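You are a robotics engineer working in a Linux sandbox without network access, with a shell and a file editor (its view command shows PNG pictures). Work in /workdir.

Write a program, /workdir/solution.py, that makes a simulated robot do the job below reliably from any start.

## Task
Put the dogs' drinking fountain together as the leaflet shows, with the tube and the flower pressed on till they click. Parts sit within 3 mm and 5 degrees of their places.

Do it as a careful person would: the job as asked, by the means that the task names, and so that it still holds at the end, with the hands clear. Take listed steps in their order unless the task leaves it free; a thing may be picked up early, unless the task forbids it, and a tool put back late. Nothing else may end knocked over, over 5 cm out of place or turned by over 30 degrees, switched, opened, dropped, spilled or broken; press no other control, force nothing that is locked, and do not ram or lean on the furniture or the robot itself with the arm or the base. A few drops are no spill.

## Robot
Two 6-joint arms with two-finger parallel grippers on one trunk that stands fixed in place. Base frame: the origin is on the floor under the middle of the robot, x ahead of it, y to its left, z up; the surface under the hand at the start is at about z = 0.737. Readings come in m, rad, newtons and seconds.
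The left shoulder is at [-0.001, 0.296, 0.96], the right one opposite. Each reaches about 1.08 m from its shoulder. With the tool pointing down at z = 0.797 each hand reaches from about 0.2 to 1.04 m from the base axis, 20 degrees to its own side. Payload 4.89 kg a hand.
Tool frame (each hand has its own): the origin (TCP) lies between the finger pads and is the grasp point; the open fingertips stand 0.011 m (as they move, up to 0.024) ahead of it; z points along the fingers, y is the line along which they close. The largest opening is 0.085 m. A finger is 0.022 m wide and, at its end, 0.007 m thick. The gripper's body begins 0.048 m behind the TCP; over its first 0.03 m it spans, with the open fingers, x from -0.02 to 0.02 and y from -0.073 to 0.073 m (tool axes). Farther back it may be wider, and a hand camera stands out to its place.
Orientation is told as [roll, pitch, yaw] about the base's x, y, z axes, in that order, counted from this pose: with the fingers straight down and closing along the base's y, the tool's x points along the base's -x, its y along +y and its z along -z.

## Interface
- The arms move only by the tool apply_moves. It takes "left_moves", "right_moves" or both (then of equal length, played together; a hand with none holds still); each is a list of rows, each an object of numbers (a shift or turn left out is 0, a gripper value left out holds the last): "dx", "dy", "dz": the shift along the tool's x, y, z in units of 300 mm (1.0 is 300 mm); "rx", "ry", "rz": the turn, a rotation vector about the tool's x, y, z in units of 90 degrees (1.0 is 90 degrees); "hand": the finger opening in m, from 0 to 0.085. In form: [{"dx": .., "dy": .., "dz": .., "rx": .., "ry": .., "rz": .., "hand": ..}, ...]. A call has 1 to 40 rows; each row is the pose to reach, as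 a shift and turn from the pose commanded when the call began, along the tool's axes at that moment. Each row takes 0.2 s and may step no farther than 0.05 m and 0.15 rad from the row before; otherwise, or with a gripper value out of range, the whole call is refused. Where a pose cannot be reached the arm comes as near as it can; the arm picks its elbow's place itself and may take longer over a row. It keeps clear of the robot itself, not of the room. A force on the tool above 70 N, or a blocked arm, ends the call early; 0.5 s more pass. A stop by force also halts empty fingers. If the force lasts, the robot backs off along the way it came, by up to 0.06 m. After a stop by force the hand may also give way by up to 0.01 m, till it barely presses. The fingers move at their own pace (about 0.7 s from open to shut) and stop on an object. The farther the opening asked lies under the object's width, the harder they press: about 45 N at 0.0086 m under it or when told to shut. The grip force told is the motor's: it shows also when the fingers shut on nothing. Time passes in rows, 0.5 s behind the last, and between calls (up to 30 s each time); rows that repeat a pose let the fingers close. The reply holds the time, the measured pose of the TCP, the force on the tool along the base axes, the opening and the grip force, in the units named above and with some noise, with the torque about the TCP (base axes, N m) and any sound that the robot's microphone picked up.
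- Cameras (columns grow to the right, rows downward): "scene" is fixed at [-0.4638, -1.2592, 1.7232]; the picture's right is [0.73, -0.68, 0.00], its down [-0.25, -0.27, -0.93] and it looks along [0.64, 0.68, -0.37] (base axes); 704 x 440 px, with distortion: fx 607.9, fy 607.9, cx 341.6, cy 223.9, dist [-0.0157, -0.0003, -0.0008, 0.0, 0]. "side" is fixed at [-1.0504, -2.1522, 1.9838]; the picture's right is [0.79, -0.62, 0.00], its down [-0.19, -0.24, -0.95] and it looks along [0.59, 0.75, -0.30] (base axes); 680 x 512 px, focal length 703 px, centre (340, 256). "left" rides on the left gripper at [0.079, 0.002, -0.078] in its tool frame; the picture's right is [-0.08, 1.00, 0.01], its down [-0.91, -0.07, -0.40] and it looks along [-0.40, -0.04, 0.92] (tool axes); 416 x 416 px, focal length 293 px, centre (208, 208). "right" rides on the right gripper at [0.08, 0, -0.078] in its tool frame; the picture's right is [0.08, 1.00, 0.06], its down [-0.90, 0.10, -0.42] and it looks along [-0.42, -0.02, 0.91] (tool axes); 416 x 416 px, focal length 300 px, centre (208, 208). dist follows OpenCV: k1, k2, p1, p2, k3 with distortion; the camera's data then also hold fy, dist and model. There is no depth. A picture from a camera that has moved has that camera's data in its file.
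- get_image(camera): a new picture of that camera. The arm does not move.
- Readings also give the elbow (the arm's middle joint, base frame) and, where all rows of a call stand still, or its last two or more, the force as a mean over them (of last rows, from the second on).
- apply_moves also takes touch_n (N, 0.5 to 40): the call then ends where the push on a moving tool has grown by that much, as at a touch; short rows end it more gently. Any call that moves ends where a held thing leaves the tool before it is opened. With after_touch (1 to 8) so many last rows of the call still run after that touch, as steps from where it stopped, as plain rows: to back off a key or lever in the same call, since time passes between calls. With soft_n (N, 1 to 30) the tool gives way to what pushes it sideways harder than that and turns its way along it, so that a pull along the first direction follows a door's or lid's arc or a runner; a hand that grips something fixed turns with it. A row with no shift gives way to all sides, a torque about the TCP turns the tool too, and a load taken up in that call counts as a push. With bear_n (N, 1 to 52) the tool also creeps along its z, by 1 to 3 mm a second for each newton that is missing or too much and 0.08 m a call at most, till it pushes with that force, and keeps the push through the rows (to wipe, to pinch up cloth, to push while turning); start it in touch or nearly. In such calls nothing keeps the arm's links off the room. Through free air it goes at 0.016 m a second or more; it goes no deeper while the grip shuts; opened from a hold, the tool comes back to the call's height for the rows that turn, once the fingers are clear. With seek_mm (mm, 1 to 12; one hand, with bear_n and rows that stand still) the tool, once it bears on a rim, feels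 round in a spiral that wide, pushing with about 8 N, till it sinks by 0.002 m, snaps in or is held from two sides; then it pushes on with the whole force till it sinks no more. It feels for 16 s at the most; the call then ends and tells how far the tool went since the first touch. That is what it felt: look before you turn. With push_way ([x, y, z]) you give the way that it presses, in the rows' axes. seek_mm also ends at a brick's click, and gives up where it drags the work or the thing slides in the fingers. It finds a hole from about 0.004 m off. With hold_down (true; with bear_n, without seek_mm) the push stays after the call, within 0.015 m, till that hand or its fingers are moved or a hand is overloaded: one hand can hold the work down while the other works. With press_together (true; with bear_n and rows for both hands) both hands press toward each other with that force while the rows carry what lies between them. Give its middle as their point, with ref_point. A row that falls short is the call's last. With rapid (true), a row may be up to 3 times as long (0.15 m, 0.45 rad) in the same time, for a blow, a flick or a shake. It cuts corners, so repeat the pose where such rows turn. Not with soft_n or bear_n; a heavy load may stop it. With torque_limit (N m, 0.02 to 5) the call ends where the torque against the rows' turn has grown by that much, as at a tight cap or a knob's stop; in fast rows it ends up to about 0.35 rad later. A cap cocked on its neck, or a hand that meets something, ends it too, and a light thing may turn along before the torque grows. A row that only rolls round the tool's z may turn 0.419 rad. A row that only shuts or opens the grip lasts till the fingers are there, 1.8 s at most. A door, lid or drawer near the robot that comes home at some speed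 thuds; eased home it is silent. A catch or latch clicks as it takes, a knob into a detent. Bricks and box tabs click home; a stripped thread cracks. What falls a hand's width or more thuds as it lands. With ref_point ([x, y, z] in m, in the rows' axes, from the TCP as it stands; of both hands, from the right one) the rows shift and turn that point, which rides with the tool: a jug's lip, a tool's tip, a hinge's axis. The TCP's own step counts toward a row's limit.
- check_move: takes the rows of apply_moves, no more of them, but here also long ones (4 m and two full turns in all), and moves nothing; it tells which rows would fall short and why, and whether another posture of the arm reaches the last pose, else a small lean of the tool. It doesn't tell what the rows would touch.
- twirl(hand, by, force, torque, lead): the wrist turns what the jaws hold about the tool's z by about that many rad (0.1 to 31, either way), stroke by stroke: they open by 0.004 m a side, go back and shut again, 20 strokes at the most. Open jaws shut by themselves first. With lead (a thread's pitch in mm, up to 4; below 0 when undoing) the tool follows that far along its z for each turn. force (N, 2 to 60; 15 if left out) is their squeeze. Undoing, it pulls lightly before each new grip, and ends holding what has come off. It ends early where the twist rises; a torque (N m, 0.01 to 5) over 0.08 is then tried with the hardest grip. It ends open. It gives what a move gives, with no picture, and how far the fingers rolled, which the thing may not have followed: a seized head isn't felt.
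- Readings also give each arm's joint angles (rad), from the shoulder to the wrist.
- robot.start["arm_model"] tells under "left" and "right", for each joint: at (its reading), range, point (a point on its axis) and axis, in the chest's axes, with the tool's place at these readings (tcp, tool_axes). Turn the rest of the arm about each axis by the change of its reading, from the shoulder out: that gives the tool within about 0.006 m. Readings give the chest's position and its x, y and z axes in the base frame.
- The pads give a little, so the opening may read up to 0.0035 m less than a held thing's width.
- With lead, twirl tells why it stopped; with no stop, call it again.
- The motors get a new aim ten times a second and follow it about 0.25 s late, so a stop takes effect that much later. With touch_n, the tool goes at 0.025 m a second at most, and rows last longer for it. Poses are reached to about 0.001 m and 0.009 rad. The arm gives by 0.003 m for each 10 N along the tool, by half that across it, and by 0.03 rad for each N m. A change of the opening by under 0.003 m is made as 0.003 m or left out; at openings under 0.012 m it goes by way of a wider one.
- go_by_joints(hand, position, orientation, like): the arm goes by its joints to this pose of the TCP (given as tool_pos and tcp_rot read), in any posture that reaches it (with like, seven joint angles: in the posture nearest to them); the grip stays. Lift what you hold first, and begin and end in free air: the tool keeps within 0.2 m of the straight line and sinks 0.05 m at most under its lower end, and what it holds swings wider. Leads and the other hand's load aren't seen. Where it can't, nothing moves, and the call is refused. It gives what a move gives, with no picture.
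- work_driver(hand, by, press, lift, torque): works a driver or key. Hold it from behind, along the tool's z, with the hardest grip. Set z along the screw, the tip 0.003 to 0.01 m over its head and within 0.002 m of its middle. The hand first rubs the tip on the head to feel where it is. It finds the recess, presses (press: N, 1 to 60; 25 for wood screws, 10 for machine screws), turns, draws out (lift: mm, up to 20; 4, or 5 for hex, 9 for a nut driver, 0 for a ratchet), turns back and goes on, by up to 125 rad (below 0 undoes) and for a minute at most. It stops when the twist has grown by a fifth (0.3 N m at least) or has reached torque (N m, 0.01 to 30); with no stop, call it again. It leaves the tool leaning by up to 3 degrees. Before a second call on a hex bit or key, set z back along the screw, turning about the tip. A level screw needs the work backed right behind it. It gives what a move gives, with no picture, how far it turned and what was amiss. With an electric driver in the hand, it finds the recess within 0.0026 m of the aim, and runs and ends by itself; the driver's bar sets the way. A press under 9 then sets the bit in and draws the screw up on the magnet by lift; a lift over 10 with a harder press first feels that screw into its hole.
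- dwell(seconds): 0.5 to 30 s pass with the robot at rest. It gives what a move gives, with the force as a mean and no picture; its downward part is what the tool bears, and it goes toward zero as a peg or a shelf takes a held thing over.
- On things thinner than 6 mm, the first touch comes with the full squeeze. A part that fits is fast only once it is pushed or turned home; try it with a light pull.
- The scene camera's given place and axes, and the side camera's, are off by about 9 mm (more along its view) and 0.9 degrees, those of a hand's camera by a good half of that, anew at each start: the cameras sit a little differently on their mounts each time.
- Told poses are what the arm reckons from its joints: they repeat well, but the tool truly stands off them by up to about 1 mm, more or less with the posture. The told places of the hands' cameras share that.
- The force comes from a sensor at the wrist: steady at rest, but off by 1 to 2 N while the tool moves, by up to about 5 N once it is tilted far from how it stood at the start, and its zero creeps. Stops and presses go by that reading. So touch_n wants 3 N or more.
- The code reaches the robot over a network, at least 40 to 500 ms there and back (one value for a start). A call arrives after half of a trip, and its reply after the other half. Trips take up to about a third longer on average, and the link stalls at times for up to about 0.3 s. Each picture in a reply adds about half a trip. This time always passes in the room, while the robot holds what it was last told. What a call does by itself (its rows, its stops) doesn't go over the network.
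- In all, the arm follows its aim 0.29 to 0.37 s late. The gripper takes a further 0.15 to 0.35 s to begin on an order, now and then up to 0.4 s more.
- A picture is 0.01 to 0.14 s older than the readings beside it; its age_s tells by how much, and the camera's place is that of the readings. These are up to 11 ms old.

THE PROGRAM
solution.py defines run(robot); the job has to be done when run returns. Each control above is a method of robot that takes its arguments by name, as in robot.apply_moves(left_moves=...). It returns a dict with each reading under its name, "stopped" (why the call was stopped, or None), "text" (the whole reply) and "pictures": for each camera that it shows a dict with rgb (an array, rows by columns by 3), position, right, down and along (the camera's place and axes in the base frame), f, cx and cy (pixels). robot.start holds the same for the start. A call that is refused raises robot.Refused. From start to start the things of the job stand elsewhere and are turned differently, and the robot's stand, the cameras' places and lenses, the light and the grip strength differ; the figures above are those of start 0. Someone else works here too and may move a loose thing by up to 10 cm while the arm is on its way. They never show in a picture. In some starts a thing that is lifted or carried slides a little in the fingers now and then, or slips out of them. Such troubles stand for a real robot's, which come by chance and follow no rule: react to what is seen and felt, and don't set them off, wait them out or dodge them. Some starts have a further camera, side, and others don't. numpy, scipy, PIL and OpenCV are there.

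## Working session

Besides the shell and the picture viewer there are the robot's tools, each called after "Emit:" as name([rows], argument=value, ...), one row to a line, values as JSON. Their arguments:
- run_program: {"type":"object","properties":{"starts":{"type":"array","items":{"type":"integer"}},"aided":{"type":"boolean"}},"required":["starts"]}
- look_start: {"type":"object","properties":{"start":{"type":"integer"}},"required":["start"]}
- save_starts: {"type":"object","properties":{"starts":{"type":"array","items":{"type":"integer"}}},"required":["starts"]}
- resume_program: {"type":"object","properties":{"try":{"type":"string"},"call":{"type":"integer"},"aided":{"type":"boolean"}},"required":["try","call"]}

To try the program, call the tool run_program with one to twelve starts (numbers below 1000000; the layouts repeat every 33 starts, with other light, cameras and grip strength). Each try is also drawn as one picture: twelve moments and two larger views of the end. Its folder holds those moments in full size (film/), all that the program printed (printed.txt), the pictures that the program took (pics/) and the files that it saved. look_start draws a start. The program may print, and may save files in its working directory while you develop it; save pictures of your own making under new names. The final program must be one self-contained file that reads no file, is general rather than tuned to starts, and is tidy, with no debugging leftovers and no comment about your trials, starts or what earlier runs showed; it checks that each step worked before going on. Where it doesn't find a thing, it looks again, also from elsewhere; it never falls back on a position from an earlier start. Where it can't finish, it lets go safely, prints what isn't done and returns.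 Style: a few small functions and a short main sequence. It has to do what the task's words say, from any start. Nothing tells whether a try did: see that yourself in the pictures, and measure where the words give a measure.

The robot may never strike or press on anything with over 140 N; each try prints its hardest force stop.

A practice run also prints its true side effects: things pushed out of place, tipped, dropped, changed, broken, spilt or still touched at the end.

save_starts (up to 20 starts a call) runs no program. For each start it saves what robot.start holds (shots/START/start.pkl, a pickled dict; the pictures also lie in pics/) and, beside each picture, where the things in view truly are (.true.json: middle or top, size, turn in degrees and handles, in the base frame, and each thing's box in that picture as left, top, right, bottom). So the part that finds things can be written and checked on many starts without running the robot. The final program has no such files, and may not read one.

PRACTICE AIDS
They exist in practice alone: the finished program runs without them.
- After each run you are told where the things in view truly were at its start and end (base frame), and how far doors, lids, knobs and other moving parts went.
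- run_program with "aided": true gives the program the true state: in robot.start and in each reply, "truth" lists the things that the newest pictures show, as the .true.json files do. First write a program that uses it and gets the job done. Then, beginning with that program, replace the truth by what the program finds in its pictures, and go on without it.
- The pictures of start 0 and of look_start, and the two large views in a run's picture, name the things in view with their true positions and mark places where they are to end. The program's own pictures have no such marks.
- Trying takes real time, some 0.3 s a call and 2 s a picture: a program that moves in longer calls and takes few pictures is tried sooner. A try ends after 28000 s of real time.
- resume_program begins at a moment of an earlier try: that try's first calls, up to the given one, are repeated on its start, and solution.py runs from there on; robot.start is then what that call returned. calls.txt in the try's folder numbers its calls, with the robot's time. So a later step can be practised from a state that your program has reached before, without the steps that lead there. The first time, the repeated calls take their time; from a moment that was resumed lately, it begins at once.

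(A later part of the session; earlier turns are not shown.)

Emit:
run_program(starts=[232,233,234,235,236,237,238,239,240,241,242,243])

```text
start 232: the program ran to its end; ended at 430 s after 217 calls; force stops 0; side effects: none; picture: runs/045_start232/film.png
truly, at the start (base frame, m): fountain basin middle [0.831, -0.219, 0.77], turned -78.0 degrees; fountain pump middle [0.718, 0.064, 0.76], turned 82.0 degrees; foam sleeve middle [0.772, 0.213, 0.75], turned -172.0 degrees; filter holder middle [0.785, -0.458, 0.752], turned -12.0 degrees; carbon cartridge middle [0.662, -0.506, 0.747], turned 36.0 degrees; drinking dish middle [0.858, 0.115, 0.754], turned -29.0 degrees; riser tube middle [0.806, -0.584, 0.779], turned -124.0 degrees; flower spout middle [0.548, -0.397, 0.744], turned -23.0 degrees; spout parts board middle [0.769, -0.461, 0.739], turned -106.0 degrees
truly, at the end (base frame, m): fountain basin middle [0.831, -0.219, 0.77], turned -78.0 degrees; fountain pump middle [0.831, -0.219, 0.758], turned 54.0 degrees; foam sleeve middle [0.831, -0.219, 0.757], turned 172.0 degrees; filter holder middle [0.831, -0.219, 0.791], turned 4.0 degrees; carbon cartridge middle [0.831, -0.219, 0.79], turned 50.0 degrees; drinking dish middle [0.831, -0.219, 0.819], turned -60.0 degrees; riser tube middle [0.831, -0.219, 0.81], turned -108.0 degrees; flower spout middle [0.831, -0.219, 0.855], turned -30.0 degrees
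Trouble: the cartridge is not where it was
The fountain is complete.

start 233: the program ran to its end; ended at 382 s after 187 calls; force stops 0; side effects: none; picture: runs/045_start233/film.png
truly, at the start (base frame, m): fountain basin middle [0.802, -0.149, 0.771], turned -97.0 degrees; fountain pump middle [0.696, 0.091, 0.761], turned 72.0 degrees; foam sleeve middle [0.7, 0.203, 0.751], turned -67.0 degrees; filter holder middle [0.809, -0.366, 0.753], turned -89.0 degrees; carbon cartridge middle [0.518, -0.485, 0.74], turned -170.0 degrees; drinking dish middle [0.814, 0.151, 0.755], turned -119.0 degrees; riser tube middle [0.865, -0.476, 0.78], turned -138.0 degrees; flower spout middle [0.642, -0.339, 0.745], turned -103.0 degrees; spout parts board middle [0.798, -0.398, 0.74], turned -97.0 degrees; pump parts board middle [0.785, 0.141, 0.737], turned -92.0 degrees
truly, at the end (base frame, m): fountain basin middle [0.802, -0.149, 0.771], turned -97.0 degrees; fountain pump middle [0.802, -0.149, 0.759], turned 53.0 degrees; foam sleeve middle [0.802, -0.15, 0.758], turned -98.0 degrees; filter holder middle [0.802, -0.149, 0.792], turned -71.0 degrees; carbon cartridge middle [0.802, -0.148, 0.791], turned -124.0 degrees; drinking dish middle [0.802, -0.149, 0.82], turned -142.0 degrees; riser tube middle [0.802, -0.149, 0.81], turned -108.0 degrees; flower spout middle [0.802, -0.149, 0.855], turned -91.0 degrees
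The fountain is complete.

start 234: the program ran to its end; ended at 479 s after 242 calls; force stops 0; side effects: none; picture: runs/045_start234/film.png
truly, at the start (base frame, m): fountain basin middle [0.738, 0.114, 0.772], turned 100.0 degrees; fountain pump middle [0.625, 0.314, 0.762], turned 95.0 degrees; foam sleeve middle [0.613, 0.477, 0.752], turned 63.0 degrees; filter holder middle [0.804, -0.092, 0.754], turned -161.0 degrees; carbon cartridge middle [0.76, -0.203, 0.749], turned 171.0 degrees; drinking dish middle [0.72, 0.403, 0.756], turned -38.0 degrees; riser tube middle [0.892, -0.158, 0.781], turned 1.0 degrees; flower spout middle [0.619, -0.231, 0.746], turned -176.0 degrees; pump parts board middle [0.693, 0.403, 0.738], turned -85.0 degrees; spout parts board middle [0.798, -0.122, 0.741], turned -68.0 degrees
truly, at the end (base frame, m): fountain basin middle [0.739, 0.114, 0.772], turned 100.0 degrees; fountain pump middle [0.738, 0.113, 0.76], turned 83.0 degrees; foam sleeve middle [0.739, 0.114, 0.759], turned 48.0 degrees; filter holder middle [0.738, 0.114, 0.793], turned -145.0 degrees; carbon cartridge middle [0.738, 0.114, 0.792], turned -172.0 degrees; drinking dish middle [0.738, 0.114, 0.821], turned -26.0 degrees; riser tube middle [0.738, 0.113, 0.812], turned 16.0 degrees; flower spout middle [0.738, 0.113, 0.857], turned 148.0 degrees
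truly, parts that move: pink gift box left inner wall turns from 90 (shut) to 0 (open) degrees: 0 at the start, 0 to 0 on the way, 0 at the end
Trouble: the drinking dish is not where it was
Trouble: stopped in row 7 (left hand): the held thing left the tool; the commanded pose is now the measured one
The fountain is complete.

start 235: the program ran to its end; ended at 472 s after 235 calls; force stops 0; side effects: none; picture: runs/045_start235/film.png
truly, at the start (base frame, m): fountain basin middle [0.745, -0.241, 0.779], turned -94.0 degrees; fountain pump middle [0.732, -0.049, 0.769], turned 86.0 degrees; foam sleeve middle [0.72, 0.104, 0.759], turned 65.0 degrees; filter holder middle [0.84, 0.049, 0.761], turned 155.0 degrees; carbon cartridge middle [0.462, -0.504, 0.748], turned 15.0 degrees; drinking dish middle [0.751, -0.475, 0.763], turned 139.0 degrees; riser tube middle [0.812, -0.573, 0.788], turned 60.0 degrees; flower spout middle [0.514, -0.399, 0.753], turned 172.0 degrees; spout parts board middle [0.729, -0.482, 0.748], turned -94.0 degrees; pump parts board middle [0.807, 0.04, 0.745], turned -92.0 degrees
truly, at the end (base frame, m): fountain basin middle [0.745, -0.241, 0.779], turned -94.0 degrees; fountain pump middle [0.745, -0.241, 0.767], turned 72.0 degrees; foam sleeve middle [0.745, -0.241, 0.766], turned 44.0 degrees; filter holder middle [0.745, -0.241, 0.8], turned 126.0 degrees; carbon cartridge middle [0.745, -0.241, 0.799], turned 53.0 degrees; drinking dish middle [0.745, -0.241, 0.828], turned 158.0 degrees; riser tube middle [0.745, -0.241, 0.819], turned 76.0 degrees; flower spout middle [0.745, -0.241, 0.864], turned -150.0 degrees
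truly, parts that move: pink gift box right front ear turns from 90 (shut) to 0 (open) degrees: -0 at the start, -0 to -0 on the way, -0 at the end; pink gift box front wall turns from 90 (shut) to 0 (open) degrees: 0 at the start, 0 to 0 on the way, 0 at the end
Trouble: stopped in row 5 (right hand): the held thing left the tool; the commanded pose is now the measured one
Trouble: the drinking dish is not where it was
The fountain is complete.

start 236: the program ran to its end; ended at 377 s after 202 calls; force stops 0; side effects: none; picture: runs/045_start236/film.png
truly, at the start (base frame, m): fountain basin middle [0.794, -0.212, 0.782], turned 149.0 degrees; fountain pump middle [0.829, 0.062, 0.772], turned 18.0 degrees; foam sleeve middle [0.866, 0.122, 0.762], turned 34.0 degrees; filter holder middle [0.875, -0.468, 0.764], turned -88.0 degrees; carbon cartridge middle [0.746, -0.533, 0.759], turned 141.0 degrees; drinking dish middle [0.95, 0.01, 0.766], turned -64.0 degrees; riser tube middle [0.898, -0.573, 0.791], turned 50.0 degrees; flower spout middle [0.679, -0.39, 0.756], turned 38.0 degrees
truly, at the end (base frame, m): fountain basin middle [0.794, -0.212, 0.782], turned 149.0 degrees; fountain pump middle [0.794, -0.211, 0.77], turned -12.0 degrees; foam sleeve middle [0.793, -0.211, 0.769], turned -16.0 degrees; filter holder middle [0.794, -0.212, 0.803], turned -68.0 degrees; carbon cartridge middle [0.794, -0.211, 0.802], turned 157.0 degrees; drinking dish middle [0.794, -0.211, 0.831], turned -79.0 degrees; riser tube middle [0.794, -0.211, 0.821], turned 67.0 degrees; flower spout middle [0.794, -0.211, 0.866], turned 31.0 degrees
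The fountain is complete.

start 237: the program ran to its end; ended at 361 s after 198 calls; force stops 0; side effects: none; picture: runs/045_start237/film.png
truly, at the start (base frame, m): fountain basin middle [0.832, 0.179, 0.774], turned 103.0 degrees; fountain pump middle [0.67, 0.389, 0.764], turned -118.0 degrees; foam sleeve middle [0.653, 0.462, 0.754], turned -130.0 degrees; filter holder middle [0.84, -0.077, 0.756], turned -136.0 degrees; carbon cartridge middle [0.762, -0.184, 0.751], turned -141.0 degrees; drinking dish middle [0.788, 0.401, 0.758], turned 113.0 degrees; riser tube middle [0.91, -0.193, 0.783], turned -89.0 degrees; flower spout middle [0.595, -0.197, 0.748], turned -14.0 degrees; spout parts board middle [0.835, -0.111, 0.743], turned -95.0 degrees; pump parts board middle [0.758, 0.409, 0.74], turned -71.0 degrees
truly, at the end (base frame, m): fountain basin middle [0.833, 0.179, 0.774], turned 103.0 degrees; fountain pump middle [0.832, 0.179, 0.762], turned -116.0 degrees; foam sleeve middle [0.833, 0.179, 0.761], turned -157.0 degrees; filter holder middle [0.833, 0.179, 0.795], turned -132.0 degrees; carbon cartridge middle [0.832, 0.179, 0.794], turned -126.0 degrees; drinking dish middle [0.833, 0.179, 0.823], turned 84.0 degrees; riser tube middle [0.832, 0.179, 0.813], turned -60.0 degrees; flower spout middle [0.832, 0.179, 0.858], turned 31.0 degrees
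The fountain is complete.

start 238: the program ran to its end; ended at 375 s after 203 calls; force stops 0; side effects: none; picture: runs/045_start238/film.png
truly, at the start (base frame, m): fountain basin middle [0.873, -0.036, 0.789], turned -100.0 degrees; fountain pump middle [0.798, 0.13, 0.779], turned -2.0 degrees; foam sleeve middle [0.799, 0.252, 0.769], turned 120.0 degrees; filter holder middle [0.922, 0.201, 0.771], turned 41.0 degrees; carbon cartridge middle [0.837, -0.365, 0.766], turned -89.0 degrees; drinking dish middle [0.951, -0.249, 0.773], turned -30.0 degrees; riser tube middle [0.972, -0.369, 0.798], turned 95.0 degrees; flower spout middle [0.613, -0.265, 0.763], turned -135.0 degrees; spout parts board middle [0.912, -0.279, 0.758], turned -92.0 degrees
truly, at the end (base frame, m): fountain basin middle [0.873, -0.036, 0.789], turned -100.0 degrees; fountain pump middle [0.873, -0.036, 0.777], turned -2.0 degrees; foam sleeve middle [0.873, -0.036, 0.776], turned 106.0 degrees; filter holder middle [0.874, -0.037, 0.81], turned 25.0 degrees; carbon cartridge middle [0.874, -0.036, 0.809], turned -72.0 degrees; drinking dish middle [0.873, -0.036, 0.838], turned -15.0 degrees; riser tube middle [0.873, -0.036, 0.828], turned 111.0 degrees; flower spout middle [0.873, -0.036, 0.874], turned -150.0 degrees
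The fountain is complete.

start 239: the program ran to its end; ended at 697 s after 339 calls; force stops 0; side effects: none; picture: runs/045_start239/film.png
truly, at the start (base frame, m): fountain basin middle [0.917, -0.131, 0.78], turned -21.0 degrees; fountain pump middle [0.842, 0.078, 0.77], turned 151.0 degrees; foam sleeve middle [0.887, 0.225, 0.76], turned -19.0 degrees; filter holder middle [0.878, -0.393, 0.762], turned -109.0 degrees; carbon cartridge middle [0.722, -0.456, 0.757], turned 7.0 degrees; drinking dish middle [0.985, 0.113, 0.764], turned -54.0 degrees; riser tube middle [0.862, -0.496, 0.789], turned -148.0 degrees; flower spout middle [0.642, -0.328, 0.754], turned 62.0 degrees; spout parts board middle [0.828, -0.41, 0.749], turned -119.0 degrees
truly, at the end (base frame, m): fountain basin middle [0.917, -0.131, 0.78], turned -21.0 degrees; fountain pump middle [0.918, -0.132, 0.768], turned -173.0 degrees; foam sleeve middle [0.917, -0.132, 0.767], turned -45.0 degrees; filter holder middle [0.918, -0.132, 0.801], turned -81.0 degrees; carbon cartridge middle [0.917, -0.132, 0.8], turned 37.0 degrees; drinking dish middle [0.918, -0.132, 0.829], turned -28.0 degrees; riser tube middle [0.918, -0.132, 0.819], turned -120.0 degrees; flower spout middle [0.918, -0.132, 0.865], turned 90.0 degrees
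truly, parts that move: pink gift box right inner wall turns from 90 (shut) to 0 (open) degrees: 0 at the start, 0 to 0 on the way, 0 at the end; pink gift box right front ear turns from 90 (shut) to 0 (open) degrees: -0 at the start, -0 to -0 on the way, -0 at the end
Trouble: stopped in row 6 (right hand): the held thing left the tool; the commanded pose is now the measured one
Trouble: stopped in row 6 (right hand): the held thing left the tool; the commanded pose is now the measured one
Trouble: stopped in row 5 (right hand): the held thing left the tool; the commanded pose is now the measured one
The fountain is complete.

start 240: the program ran to its end; ended at 548 s after 247 calls; force stops 0; side effects: none; picture: runs/045_start240/film.png
truly, at the start (base frame, m): fountain basin middle [0.794, -0.028, 0.771], turned -115.0 degrees; fountain pump middle [0.77, 0.166, 0.761], turned -34.0 degrees; foam sleeve middle [0.835, 0.317, 0.751], turned -176.0 degrees; filter holder middle [0.833, -0.263, 0.753], turned 86.0 degrees; carbon cartridge middle [0.607, -0.222, 0.74], turned -4.0 degrees; drinking dish middle [0.913, 0.205, 0.755], turned 157.0 degrees; riser tube middle [0.826, -0.373, 0.78], turned -35.0 degrees; flower spout middle [0.711, -0.207, 0.753], turned 87.0 degrees; spout parts board middle [0.804, -0.265, 0.74], turned -105.0 degrees; pump parts board middle [0.877, 0.227, 0.737], turned -109.0 degrees
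truly, at the end (base frame, m): fountain basin middle [0.794, -0.028, 0.771], turned -115.0 degrees; fountain pump middle [0.795, -0.028, 0.759], turned -33.0 degrees; foam sleeve middle [0.795, -0.028, 0.758], turned 170.0 degrees; filter holder middle [0.795, -0.028, 0.792], turned 102.0 degrees; carbon cartridge middle [0.796, -0.029, 0.791], turned -7.0 degrees; drinking dish middle [0.795, -0.028, 0.82], turned 143.0 degrees; riser tube middle [0.795, -0.028, 0.81], turned -20.0 degrees; flower spout middle [0.795, -0.028, 0.855], turned 90.0 degrees
Trouble: stopped in row 6 (right hand): the held thing left the tool; the commanded pose is now the measured one
Trouble: the cartridge is not where it was
The fountain is complete.

start 241: the program ran to its end; ended at 441 s after 213 calls; force stops 0; side effects: none; picture: runs/045_start241/film.png
truly, at the start (base frame, m): fountain basin middle [0.842, -0.002, 0.779], turned -99.0 degrees; fountain pump middle [0.735, 0.183, 0.769], turned -57.0 degrees; foam sleeve middle [0.772, 0.354, 0.759], turned 67.0 degrees; filter holder middle [0.89, -0.238, 0.761], turned 3.0 degrees; carbon cartridge middle [0.56, -0.342, 0.748], turned -111.0 degrees; drinking dish middle [0.871, 0.25, 0.763], turned 119.0 degrees; riser tube middle [0.937, -0.364, 0.788], turned 148.0 degrees; flower spout middle [0.647, -0.227, 0.753], turned -71.0 degrees; spout parts board middle [0.855, -0.276, 0.748], turned -96.0 degrees; pump parts board middle [0.84, 0.247, 0.745], turned -103.0 degrees
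truly, at the end (base frame, m): fountain basin middle [0.843, -0.002, 0.779], turned -99.0 degrees; fountain pump middle [0.843, -0.002, 0.767], turned -56.0 degrees; foam sleeve middle [0.843, -0.002, 0.766], turned 54.0 degrees; filter holder middle [0.843, -0.003, 0.8], turned 21.0 degrees; carbon cartridge middle [0.843, -0.003, 0.799], turned -82.0 degrees; drinking dish middle [0.843, -0.002, 0.828], turned 98.0 degrees; riser tube middle [0.843, -0.002, 0.818], turned 163.0 degrees; flower spout middle [0.843, -0.002, 0.863], turned -91.0 degrees
Trouble: the cartridge is not where it was
The fountain is complete.

start 242: the program ran to its end; ended at 370 s after 205 calls; force stops 0; side effects: none; picture: runs/045_start242/film.png
truly, at the start (base frame, m): fountain basin middle [0.831, 0.183, 0.788], turned 97.0 degrees; fountain pump middle [0.676, 0.451, 0.778], turned -78.0 degrees; foam sleeve middle [0.658, 0.537, 0.768], turned -9.0 degrees; filter holder middle [0.786, 0.504, 0.77], turned -108.0 degrees; carbon cartridge middle [0.551, -0.102, 0.757], turned 30.0 degrees; drinking dish middle [0.883, -0.034, 0.772], turned 12.0 degrees; riser tube middle [0.92, -0.136, 0.797], turned 4.0 degrees; flower spout middle [0.671, -0.079, 0.762], turned 132.0 degrees; pump parts board middle [0.749, 0.483, 0.754], turned -74.0 degrees; spout parts board middle [0.857, -0.059, 0.757], turned -81.0 degrees
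truly, at the end (base frame, m): fountain basin middle [0.831, 0.183, 0.788], turned 97.0 degrees; fountain pump middle [0.832, 0.183, 0.776], turned -108.0 degrees; foam sleeve middle [0.832, 0.183, 0.775], turned -54.0 degrees; filter holder middle [0.831, 0.183, 0.809], turned -137.0 degrees; carbon cartridge middle [0.832, 0.183, 0.808], turned 47.0 degrees; drinking dish middle [0.832, 0.183, 0.837], turned 8.0 degrees; riser tube middle [0.832, 0.183, 0.827], turned 18.0 degrees; flower spout middle [0.832, 0.183, 0.872], turned 148.0 degrees
The fountain is complete.

start 243: the program ran to its end; ended at 459 s after 240 calls; force stops 0; side effects: none; picture: runs/045_start243/film.png
truly, at the start (base frame, m): fountain basin middle [0.757, -0.181, 0.774], turned -106.0 degrees; fountain pump middle [0.757, -0.021, 0.764], turned -130.0 degrees; foam sleeve middle [0.753, 0.12, 0.754], turned 68.0 degrees; filter holder middle [0.774, -0.402, 0.756], turned 61.0 degrees; carbon cartridge middle [0.464, -0.335, 0.743], turned 176.0 degrees; drinking dish middle [0.864, 0.031, 0.758], turned 57.0 degrees; riser tube middle [0.791, -0.529, 0.783], turned -127.0 degrees; flower spout middle [0.571, -0.396, 0.748], turned 77.0 degrees; spout parts board middle [0.752, -0.435, 0.743], turned -107.0 degrees; pump parts board middle [0.837, 0.053, 0.74], turned -96.0 degrees
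truly, at the end (base frame, m): fountain basin middle [0.757, -0.181, 0.774], turned -106.0 degrees; fountain pump middle [0.756, -0.181, 0.762], turned -129.0 degrees; foam sleeve middle [0.757, -0.181, 0.761], turned 53.0 degrees; filter holder middle [0.757, -0.181, 0.795], turned 90.0 degrees; drinking dish middle [0.757, -0.181, 0.823], turned 57.0 degrees; riser tube middle [0.756, -0.181, 0.813], turned -83.0 degrees; flower spout middle [0.756, -0.181, 0.858], turned 90.0 degrees
truly, parts that move: pink gift box front wall turns from 90 (shut) to 0 (open) degrees: -0 at the start, -0 to -0 on the way, -0 at the end; pink gift box left front ear turns from 90 (shut) to 0 (open) degrees: -0 at the start, -0 to -0 on the way, -0 at the end
Trouble: stopped in row 5 (right hand): the held thing left the tool; the commanded pose is now the measured one
Trouble: the flower is not where it was
The fountain is complete.
```

View /workdir/runs/045_start243/film.png

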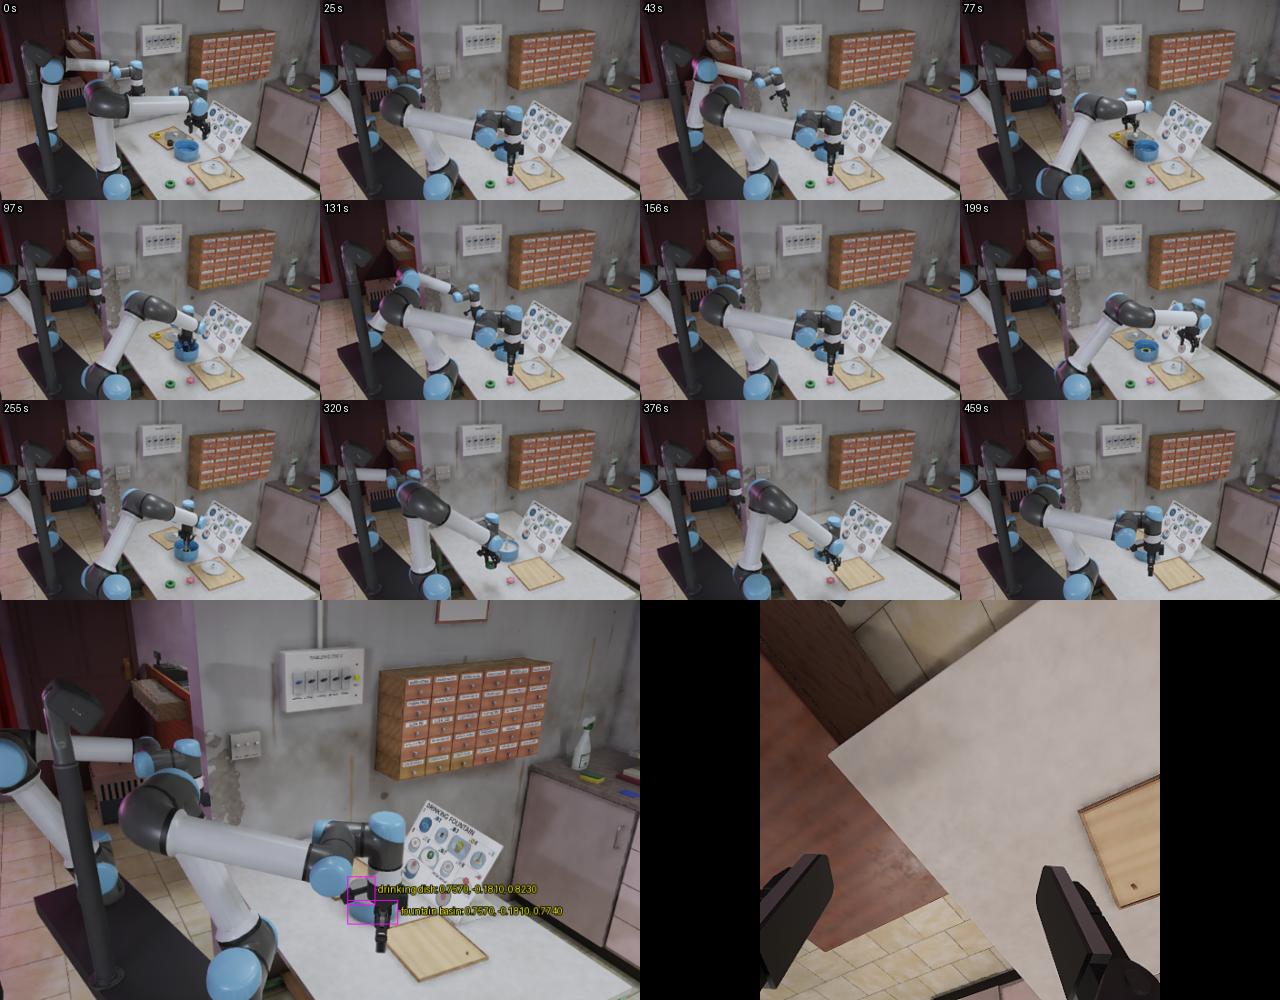

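```bash
cd /workdir; ls runs/045_start243; ls runs/045_start243/pics | grep png | tail -40 | tr '\n' ' '; echo; cat dev/fin.py; for s in 232 233 234 235 236 237 238 239 240 241 242 243; do echo -n "$s: "; grep -ci "snap\|click" runs/045_start$s/calls.txt; done; tail -5 runs/045_start243/calls.txt
```

```text
calls.txt
film
film.png
pics
printed.txt
solution.py
146_right.png 150_right.png 153_right.png 156_right.png 164_right.png 166_right.png 169_right.png 171_right.png 173_right.png 176_right.png 180_right.png 188_right.png 190_right.png 192_right.png 194_right.png 197_right.png 201_right.png 209_right.png 211_right.png 213_right.png 215_right.png 217_right.png 220_right.png 224_right.png 231_right.png 234_right.png 236_right.png 240_right.png 242_right.png 244_right.png 246_right.png 249_right.png 252_right.png 255_right.png 259_right.png 261_right.png 263_right.png 266_right.png 269_right.png 277_right.png 
"""final true offsets from the basin, in mm, for aided runs"""
from rl import *
import collections,os
D=collections.defaultdict(list)
for pat in sys.argv[1:]:
  for d in sorted(glob.glob('/workdir/runs/%s*'%pat)):
    if 'complete' not in open(d+'/printed.txt').read(): continue
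    r=Run(os.path.basename(d)); T={}
    for _,_,rep in r.log:
        for t in rep.get('truth') or []:
            if t['name'] in PARTS: T[PARTS[t['name']]]=np.array(t['centre'])
    for p in LEAFLET: D[p].append((T[p]-T[BASIN])*1000)
for p,v in D.items(): v=np.array(v); print(p.name,v.mean(0),v.std(0),np.sort(np.hypot(v[:,0],v[:,1]))[-3:])
232: 0
233: 0
234: 0
235: 0
236: 0
237: 0
238: 0
239: 0
240: 0
241: 0
242: 0
243: 0
236 450.6 s apply_moves
237 452.0 s apply_moves
238 454.2 s apply_moves
239 454.2 s get_image
240 458.5 s apply_moves
```

```bash
cd /workdir; python - <<'E'
import cv2,numpy as np,glob
ims=[cv2.imread('runs/045_start243/pics/%s_right.png'%n) for n in ('201','209','231','236','240','277')]
cv2.imwrite('/tmp/m243.png',np.vstack([np.hstack(ims[:3]),np.hstack(ims[3:])]))
ims=[]
for s in range(232,244):
    f=sorted(glob.glob('runs/045_start%d/pics/*.png'%s))[-1]
    im=cv2.resize(cv2.imread(f),(320,320)); cv2.putText(im,str(s),(5,20),0,0.7,(0,255,255),2); ims.append(im)
cv2.imwrite('/tmp/ends.png',np.vstack([np.hstack(ims[i:i+4]) for i in (0,4,8)]))
E
```

```text
(no output)
```

View /tmp/m243.png

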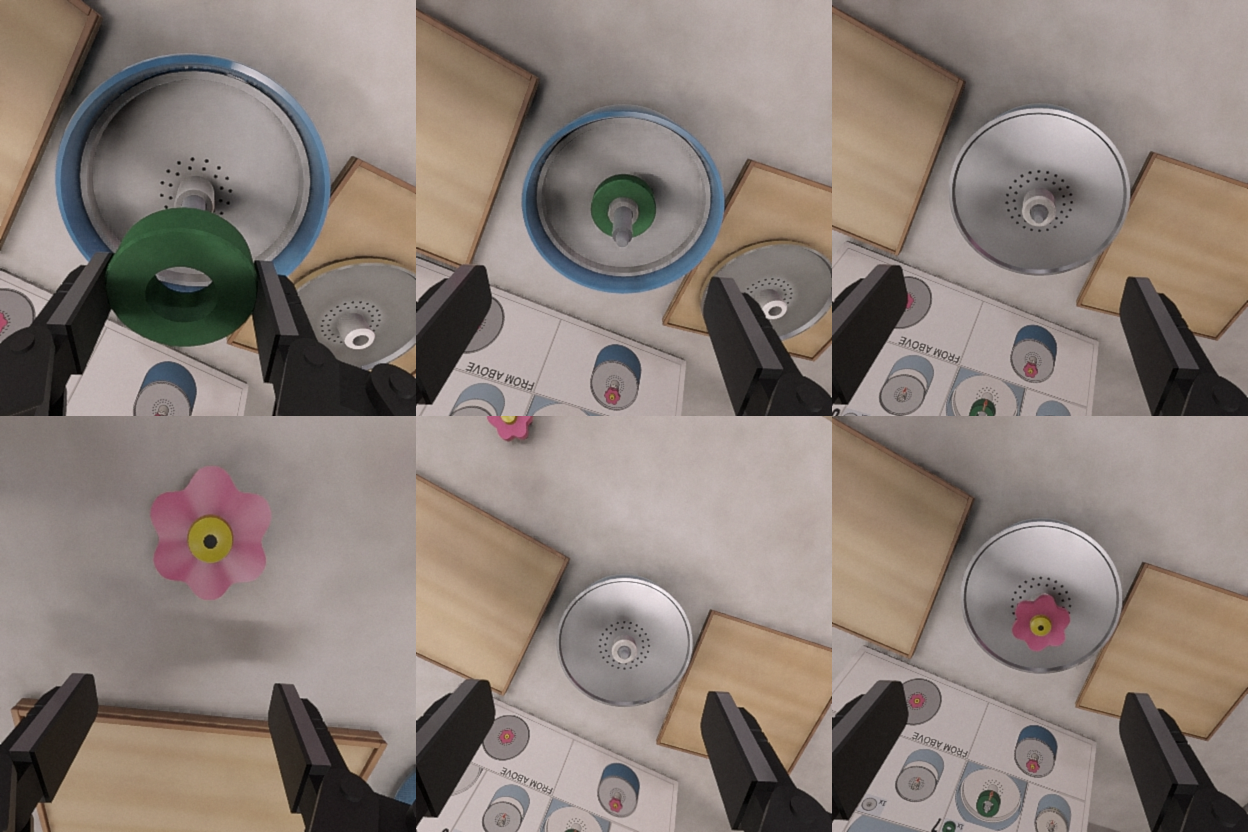

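View /tmp/ends.png

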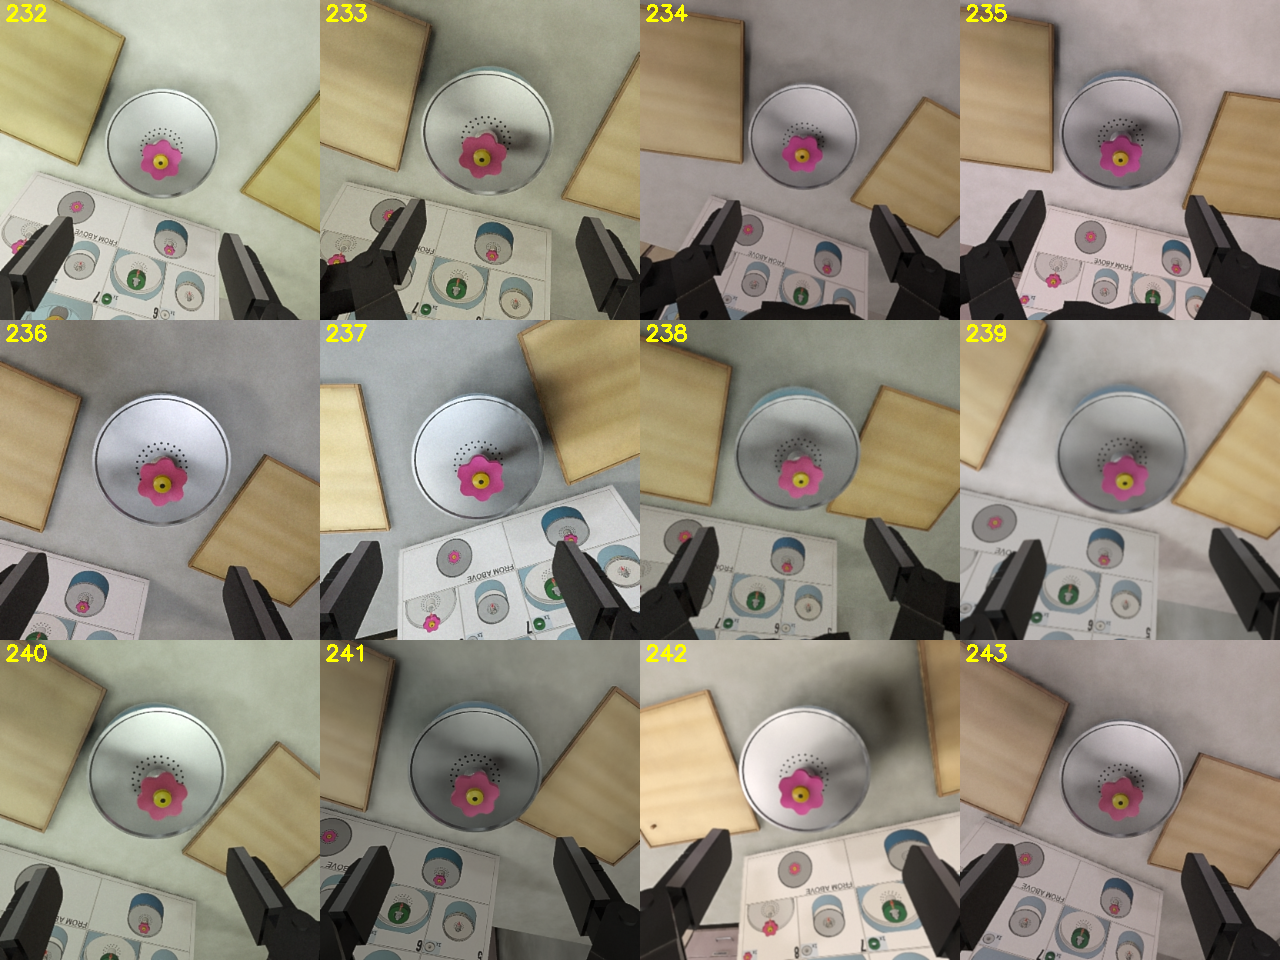

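Emit:
run_program(starts=[244,245,246,247,248,249,250,251,252,253,254,255])

```text
start 244: the program ran to its end; ended at 491 s after 212 calls; force stops 0; side effects: none; picture: runs/046_start244/film.png
truly, at the start (base frame, m): fountain basin middle [0.875, 0.025, 0.788], turned -3.0 degrees; fountain pump middle [0.693, 0.279, 0.778], turned -169.0 degrees; foam sleeve middle [0.709, 0.409, 0.768], turned 133.0 degrees; filter holder middle [0.814, 0.337, 0.77], turned 145.0 degrees; carbon cartridge middle [0.754, -0.295, 0.765], turned 165.0 degrees; drinking dish middle [0.843, -0.206, 0.772], turned 6.0 degrees; riser tube middle [0.888, -0.324, 0.797], turned -171.0 degrees; flower spout middle [0.628, -0.218, 0.762], turned -32.0 degrees; spout parts board middle [0.826, -0.245, 0.757], turned -92.0 degrees
truly, at the end (base frame, m): fountain basin middle [0.875, 0.025, 0.788], turned -3.0 degrees; fountain pump middle [0.875, 0.025, 0.776], turned 176.0 degrees; filter holder middle [0.875, 0.024, 0.809], turned 128.0 degrees; carbon cartridge middle [0.874, 0.025, 0.808], turned 166.0 degrees; drinking dish middle [0.874, 0.025, 0.837], turned 20.0 degrees; riser tube middle [0.875, 0.025, 0.827], turned -155.0 degrees; flower spout middle [0.875, 0.025, 0.873], turned -30.0 degrees
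Trouble: the filter holder is not where it was
The fountain is complete.

start 245: the program ran to its end; ended at 415 s after 191 calls; force stops 0; side effects: none; picture: runs/046_start245/film.png
truly, at the start (base frame, m): fountain basin middle [0.762, -0.154, 0.786], turned -90.0 degrees; fountain pump middle [0.767, 0.063, 0.776], turned -180.0 degrees; foam sleeve middle [0.786, 0.211, 0.766], turned 16.0 degrees; filter holder middle [0.832, -0.396, 0.768], turned -102.0 degrees; carbon cartridge middle [0.757, -0.488, 0.763], turned 112.0 degrees; drinking dish middle [0.881, 0.105, 0.77], turned -140.0 degrees; riser tube middle [0.907, -0.492, 0.795], turned -103.0 degrees; flower spout middle [0.621, -0.412, 0.76], turned -77.0 degrees; spout parts board middle [0.81, -0.41, 0.755], turned -79.0 degrees; pump parts board middle [0.846, 0.111, 0.752], turned -99.0 degrees
truly, at the end (base frame, m): fountain basin middle [0.763, -0.154, 0.786], turned -90.0 degrees; fountain pump middle [0.762, -0.155, 0.774], turned 166.0 degrees; filter holder middle [0.763, -0.155, 0.807], turned -72.0 degrees; carbon cartridge middle [0.763, -0.155, 0.806], turned 142.0 degrees; drinking dish middle [0.763, -0.154, 0.835], turned -153.0 degrees; riser tube middle [0.762, -0.155, 0.825], turned -73.0 degrees; flower spout middle [0.762, -0.155, 0.871], turned -95.0 degrees
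truly, parts that move: pink gift box left inner wall turns from 90 (shut) to 0 (open) degrees: 0 at the start, 0 to 0 on the way, 0 at the end
The fountain is complete.

start 246: the program ran to its end; ended at 407 s after 187 calls; force stops 0; side effects: none; picture: runs/046_start246/film.png
truly, at the start (base frame, m): fountain basin middle [0.725, -0.056, 0.785], turned 84.0 degrees; fountain pump middle [0.689, 0.187, 0.775], turned 47.0 degrees; foam sleeve middle [0.721, 0.305, 0.765], turned -5.0 degrees; filter holder middle [0.853, -0.236, 0.767], turned 50.0 degrees; carbon cartridge middle [0.672, -0.391, 0.754], turned -111.0 degrees; drinking dish middle [0.818, 0.175, 0.769], turned -144.0 degrees; riser tube middle [0.941, -0.338, 0.794], turned 62.0 degrees; flower spout middle [0.527, -0.257, 0.759], turned -70.0 degrees; pump parts board middle [0.781, 0.196, 0.751], turned -106.0 degrees; spout parts board middle [0.84, -0.266, 0.754], turned -68.0 degrees
truly, at the end (base frame, m): fountain basin middle [0.725, -0.056, 0.785], turned 84.0 degrees; fountain pump middle [0.725, -0.056, 0.773], turned 33.0 degrees; foam sleeve middle [0.725, -0.056, 0.772], turned -35.0 degrees; filter holder middle [0.724, -0.056, 0.806], turned 67.0 degrees; carbon cartridge middle [0.724, -0.057, 0.805], turned -80.0 degrees; drinking dish middle [0.724, -0.056, 0.834], turned -157.0 degrees; riser tube middle [0.725, -0.056, 0.824], turned 77.0 degrees; flower spout middle [0.725, -0.056, 0.869], turned -89.0 degrees
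The fountain is complete.

start 247: the program ran to its end; ended at 478 s after 246 calls; force stops 0; side effects: none; picture: runs/046_start247/film.png
truly, at the start (base frame, m): fountain basin middle [0.899, -0.165, 0.783], turned -112.0 degrees; fountain pump middle [0.803, 0.085, 0.773], turned -46.0 degrees; foam sleeve middle [0.82, 0.198, 0.763], turned -35.0 degrees; filter holder middle [0.816, -0.394, 0.765], turned 81.0 degrees; carbon cartridge middle [0.536, -0.356, 0.752], turned 50.0 degrees; drinking dish middle [0.934, 0.11, 0.767], turned -41.0 degrees; riser tube middle [0.86, -0.515, 0.792], turned -7.0 degrees; flower spout middle [0.635, -0.387, 0.757], turned 6.0 degrees; spout parts board middle [0.808, -0.417, 0.752], turned -94.0 degrees
truly, at the end (base frame, m): fountain basin middle [0.899, -0.165, 0.783], turned -112.0 degrees; fountain pump middle [0.899, -0.165, 0.771], turned -60.0 degrees; filter holder middle [0.899, -0.164, 0.804], turned 98.0 degrees; carbon cartridge middle [0.9, -0.163, 0.803], turned 83.0 degrees; drinking dish middle [0.899, -0.164, 0.832], turned -53.0 degrees; riser tube middle [0.899, -0.165, 0.822], turned 24.0 degrees; flower spout middle [0.899, -0.165, 0.867], turned 30.0 degrees
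Trouble: the cartridge is not where it was
The fountain is complete.

start 248: the program ran to its end; ended at 341 s after 192 calls; force stops 0; side effects: none; picture: runs/046_start248/film.png
truly, at the start (base frame, m): fountain basin middle [0.823, 0.041, 0.777], turned -147.0 degrees; fountain pump middle [0.767, 0.202, 0.767], turned 173.0 degrees; foam sleeve middle [0.697, 0.334, 0.757], turned -20.0 degrees; filter holder middle [0.825, 0.341, 0.759], turned 7.0 degrees; carbon cartridge middle [0.659, -0.277, 0.746], turned 5.0 degrees; drinking dish middle [0.875, -0.171, 0.761], turned -126.0 degrees; riser tube middle [0.946, -0.283, 0.786], turned -81.0 degrees; flower spout middle [0.609, -0.155, 0.751], turned 86.0 degrees; spout parts board middle [0.859, -0.189, 0.746], turned -83.0 degrees
truly, at the end (base frame, m): fountain basin middle [0.824, 0.041, 0.777], turned -147.0 degrees; fountain pump middle [0.823, 0.04, 0.765], turned 158.0 degrees; foam sleeve middle [0.824, 0.041, 0.764], turned -32.0 degrees; filter holder middle [0.824, 0.04, 0.798], turned -7.0 degrees; carbon cartridge middle [0.823, 0.04, 0.797], turned 21.0 degrees; drinking dish middle [0.823, 0.04, 0.826], turned -111.0 degrees; riser tube middle [0.823, 0.04, 0.817], turned -65.0 degrees; flower spout middle [0.823, 0.04, 0.862], turned 90.0 degrees
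The fountain is complete.

start 249: the program ran to its end; ended at 392 s after 188 calls; force stops 0; side effects: none; picture: runs/046_start249/film.png
truly, at the start (base frame, m): fountain basin middle [0.762, -0.07, 0.777], turned -77.0 degrees; fountain pump middle [0.731, 0.193, 0.767], turned 80.0 degrees; foam sleeve middle [0.792, 0.271, 0.757], turned -33.0 degrees; filter holder middle [0.805, -0.287, 0.759], turned 8.0 degrees; carbon cartridge middle [0.693, -0.38, 0.754], turned -169.0 degrees; drinking dish middle [0.869, 0.171, 0.761], turned 54.0 degrees; riser tube middle [0.818, -0.435, 0.786], turned -17.0 degrees; flower spout middle [0.56, -0.29, 0.751], turned 175.0 degrees; spout parts board middle [0.763, -0.326, 0.746], turned -93.0 degrees; pump parts board middle [0.827, 0.169, 0.743], turned -119.0 degrees
truly, at the end (base frame, m): fountain basin middle [0.762, -0.07, 0.777], turned -77.0 degrees; fountain pump middle [0.762, -0.069, 0.765], turned 50.0 degrees; foam sleeve middle [0.762, -0.07, 0.764], turned -44.0 degrees; filter holder middle [0.762, -0.07, 0.798], turned 23.0 degrees; carbon cartridge middle [0.762, -0.069, 0.797], turned -152.0 degrees; drinking dish middle [0.762, -0.07, 0.826], turned 26.0 degrees; riser tube middle [0.762, -0.069, 0.816], turned 13.0 degrees; flower spout middle [0.762, -0.069, 0.861], turned 150.0 degrees
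truly, parts that move: pink gift box right inner wall turns from 90 (shut) to 0 (open) degrees: 0 at the start, 0 to 0 on the way, 0 at the end; pink gift box right front ear turns from 90 (shut) to 0 (open) degrees: -0 at the start, -0 to -0 on the way, -0 at the end
The fountain is complete.

start 250: the program ran to its end; ended at 386 s after 211 calls; force stops 0; side effects: none; picture: runs/046_start250/film.png
truly, at the start (base frame, m): fountain basin middle [0.843, 0.217, 0.789], turned -100.0 degrees; fountain pump middle [0.678, 0.414, 0.779], turned 103.0 degrees; foam sleeve middle [0.692, 0.541, 0.769], turned -32.0 degrees; filter holder middle [0.793, 0.46, 0.771], turned -10.0 degrees; carbon cartridge middle [0.594, -0.062, 0.759], turned -169.0 degrees; drinking dish middle [0.855, -0.048, 0.773], turned 155.0 degrees; riser tube middle [0.952, -0.127, 0.798], turned -142.0 degrees; flower spout middle [0.728, -0.046, 0.771], turned -87.0 degrees; pump parts board middle [0.765, 0.466, 0.755], turned -87.0 degrees; spout parts board middle [0.833, -0.075, 0.758], turned -63.0 degrees
truly, at the end (base frame, m): fountain basin middle [0.843, 0.217, 0.789], turned -100.0 degrees; fountain pump middle [0.844, 0.217, 0.777], turned 89.0 degrees; foam sleeve middle [0.843, 0.217, 0.776], turned -45.0 degrees; filter holder middle [0.844, 0.217, 0.81], turned -24.0 degrees; carbon cartridge middle [0.844, 0.217, 0.809], turned -137.0 degrees; drinking dish middle [0.844, 0.217, 0.838], turned 170.0 degrees; flower spout middle [0.844, 0.217, 0.874], turned -91.0 degrees
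The fountain is complete.

start 251: the program ran to its end; ended at 397 s after 214 calls; force stops 0; side effects: none; picture: runs/046_start251/film.png
truly, at the start (base frame, m): fountain basin middle [0.805, 0.055, 0.785], turned -87.0 degrees; fountain pump middle [0.699, 0.215, 0.775], turned 59.0 degrees; foam sleeve middle [0.691, 0.319, 0.765], turned -134.0 degrees; filter holder middle [0.819, 0.313, 0.767], turned 106.0 degrees; carbon cartridge middle [0.639, -0.229, 0.754], turned 34.0 degrees; drinking dish middle [0.845, -0.17, 0.769], turned 89.0 degrees; riser tube middle [0.911, -0.273, 0.794], turned -88.0 degrees; flower spout middle [0.659, -0.326, 0.759], turned 67.0 degrees; spout parts board middle [0.834, -0.194, 0.754], turned -75.0 degrees
truly, at the end (base frame, m): fountain basin middle [0.805, 0.055, 0.785], turned -87.0 degrees; fountain pump middle [0.806, 0.055, 0.773], turned 41.0 degrees; foam sleeve middle [0.806, 0.056, 0.772], turned -151.0 degrees; filter holder middle [0.806, 0.056, 0.806], turned 97.0 degrees; carbon cartridge middle [0.806, 0.056, 0.805], turned 64.0 degrees; drinking dish middle [0.806, 0.056, 0.834], turned 107.0 degrees; riser tube middle [0.806, 0.055, 0.824], turned -38.0 degrees; flower spout middle [0.806, 0.055, 0.869], turned 95.0 degrees
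Trouble: the drinking dish is not where it was
The fountain is complete.

start 252: the program ran to its end; ended at 460 s after 220 calls; force stops 0; side effects: none; picture: runs/046_start252/film.png
truly, at the start (base frame, m): fountain basin middle [0.72, -0.209, 0.777], turned -91.0 degrees; fountain pump middle [0.763, 0.003, 0.767], turned 169.0 degrees; foam sleeve middle [0.814, 0.107, 0.757], turned -12.0 degrees; filter holder middle [0.909, 0.017, 0.759], turned 80.0 degrees; carbon cartridge middle [0.67, -0.54, 0.754], turned 47.0 degrees; drinking dish middle [0.773, -0.429, 0.761], turned -7.0 degrees; riser tube middle [0.846, -0.55, 0.786], turned -61.0 degrees; flower spout middle [0.486, -0.452, 0.751], turned -177.0 degrees; spout parts board middle [0.751, -0.468, 0.746], turned -88.0 degrees
truly, at the end (base frame, m): fountain basin middle [0.72, -0.209, 0.777], turned -91.0 degrees; fountain pump middle [0.721, -0.209, 0.765], turned 154.0 degrees; foam sleeve middle [0.721, -0.209, 0.764], turned -26.0 degrees; filter holder middle [0.721, -0.209, 0.798], turned 65.0 degrees; carbon cartridge middle [0.721, -0.21, 0.797], turned 74.0 degrees; drinking dish middle [0.721, -0.209, 0.826], turned 49.0 degrees; riser tube middle [0.721, -0.209, 0.816], turned -45.0 degrees; flower spout middle [0.721, -0.209, 0.862], turned -149.0 degrees
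Trouble: stopped in row 5 (right hand): the held thing left the tool; the commanded pose is now the measured one
The fountain is complete.

start 253: the program ran to its end; ended at 358 s after 191 calls; force stops 0; side effects: none; picture: runs/046_start253/film.png
truly, at the start (base frame, m): fountain basin middle [0.856, -0.049, 0.787], turned 15.0 degrees; fountain pump middle [0.727, 0.202, 0.777], turned -70.0 degrees; foam sleeve middle [0.742, 0.283, 0.767], turned -111.0 degrees; filter holder middle [0.846, 0.202, 0.769], turned -100.0 degrees; carbon cartridge middle [0.638, -0.377, 0.756], turned -25.0 degrees; drinking dish middle [0.85, -0.286, 0.771], turned -162.0 degrees; riser tube middle [0.934, -0.375, 0.796], turned 143.0 degrees; flower spout middle [0.645, -0.237, 0.761], turned -16.0 degrees; pump parts board middle [0.82, 0.218, 0.753], turned -87.0 degrees
truly, at the end (base frame, m): fountain basin middle [0.857, -0.049, 0.787], turned 15.0 degrees; fountain pump middle [0.856, -0.049, 0.775], turned -84.0 degrees; foam sleeve middle [0.857, -0.049, 0.774], turned -123.0 degrees; filter holder middle [0.856, -0.049, 0.808], turned -114.0 degrees; carbon cartridge middle [0.857, -0.049, 0.807], turned 6.0 degrees; drinking dish middle [0.857, -0.049, 0.836], turned -142.0 degrees; riser tube middle [0.856, -0.049, 0.826], turned 157.0 degrees; flower spout middle [0.856, -0.049, 0.872], turned -30.0 degrees
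The fountain is complete.

start 254: the program ran to its end; ended at 353 s after 188 calls; force stops 0; side effects: none; picture: runs/046_start254/film.png
truly, at the start (base frame, m): fountain basin middle [0.836, -0.206, 0.785], turned -99.0 degrees; fountain pump middle [0.772, -0.001, 0.775], turned 23.0 degrees; foam sleeve middle [0.828, 0.134, 0.765], turned -73.0 degrees; filter holder middle [0.839, -0.399, 0.767], turned -132.0 degrees; carbon cartridge middle [0.744, -0.546, 0.762], turned 129.0 degrees; drinking dish middle [0.929, 0.03, 0.769], turned 42.0 degrees; riser tube middle [0.865, -0.519, 0.794], turned 106.0 degrees; flower spout middle [0.574, -0.421, 0.759], turned 133.0 degrees; pump parts board middle [0.882, 0.022, 0.751], turned -111.0 degrees; spout parts board middle [0.804, -0.447, 0.754], turned -81.0 degrees
truly, at the end (base frame, m): fountain basin middle [0.836, -0.206, 0.785], turned -99.0 degrees; fountain pump middle [0.837, -0.206, 0.773], turned 9.0 degrees; foam sleeve middle [0.836, -0.206, 0.772], turned -104.0 degrees; filter holder middle [0.836, -0.207, 0.806], turned -130.0 degrees; carbon cartridge middle [0.837, -0.206, 0.805], turned 145.0 degrees; drinking dish middle [0.837, -0.207, 0.834], turned 13.0 degrees; riser tube middle [0.837, -0.206, 0.825], turned 121.0 degrees; flower spout middle [0.837, -0.206, 0.87], turned 150.0 degrees
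The fountain is complete.

start 255: the program ran to its end; ended at 356 s after 184 calls; force stops 0; side effects: none; picture: runs/046_start255/film.png
truly, at the start (base frame, m): fountain basin middle [0.758, -0.158, 0.789], turned 165.0 degrees; fountain pump middle [0.833, 0.035, 0.779], turned -112.0 degrees; foam sleeve middle [0.82, 0.168, 0.769], turned 0.0 degrees; filter holder middle [0.946, 0.106, 0.771], turned 58.0 degrees; carbon cartridge middle [0.551, -0.38, 0.758], turned -10.0 degrees; drinking dish middle [0.839, -0.371, 0.773], turned 19.0 degrees; riser tube middle [0.889, -0.518, 0.798], turned 58.0 degrees; flower spout middle [0.72, -0.408, 0.771], turned 27.0 degrees; spout parts board middle [0.809, -0.418, 0.758], turned -81.0 degrees
truly, at the end (base frame, m): fountain basin middle [0.758, -0.158, 0.789], turned 165.0 degrees; fountain pump middle [0.759, -0.158, 0.777], turned -127.0 degrees; foam sleeve middle [0.758, -0.158, 0.776], turned -15.0 degrees; filter holder middle [0.758, -0.158, 0.81], turned 43.0 degrees; carbon cartridge middle [0.758, -0.159, 0.809], turned 22.0 degrees; drinking dish middle [0.759, -0.158, 0.838], turned 37.0 degrees; riser tube middle [0.759, -0.158, 0.829], turned 88.0 degrees; flower spout middle [0.759, -0.158, 0.874], turned 30.0 degrees
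The fountain is complete.
```

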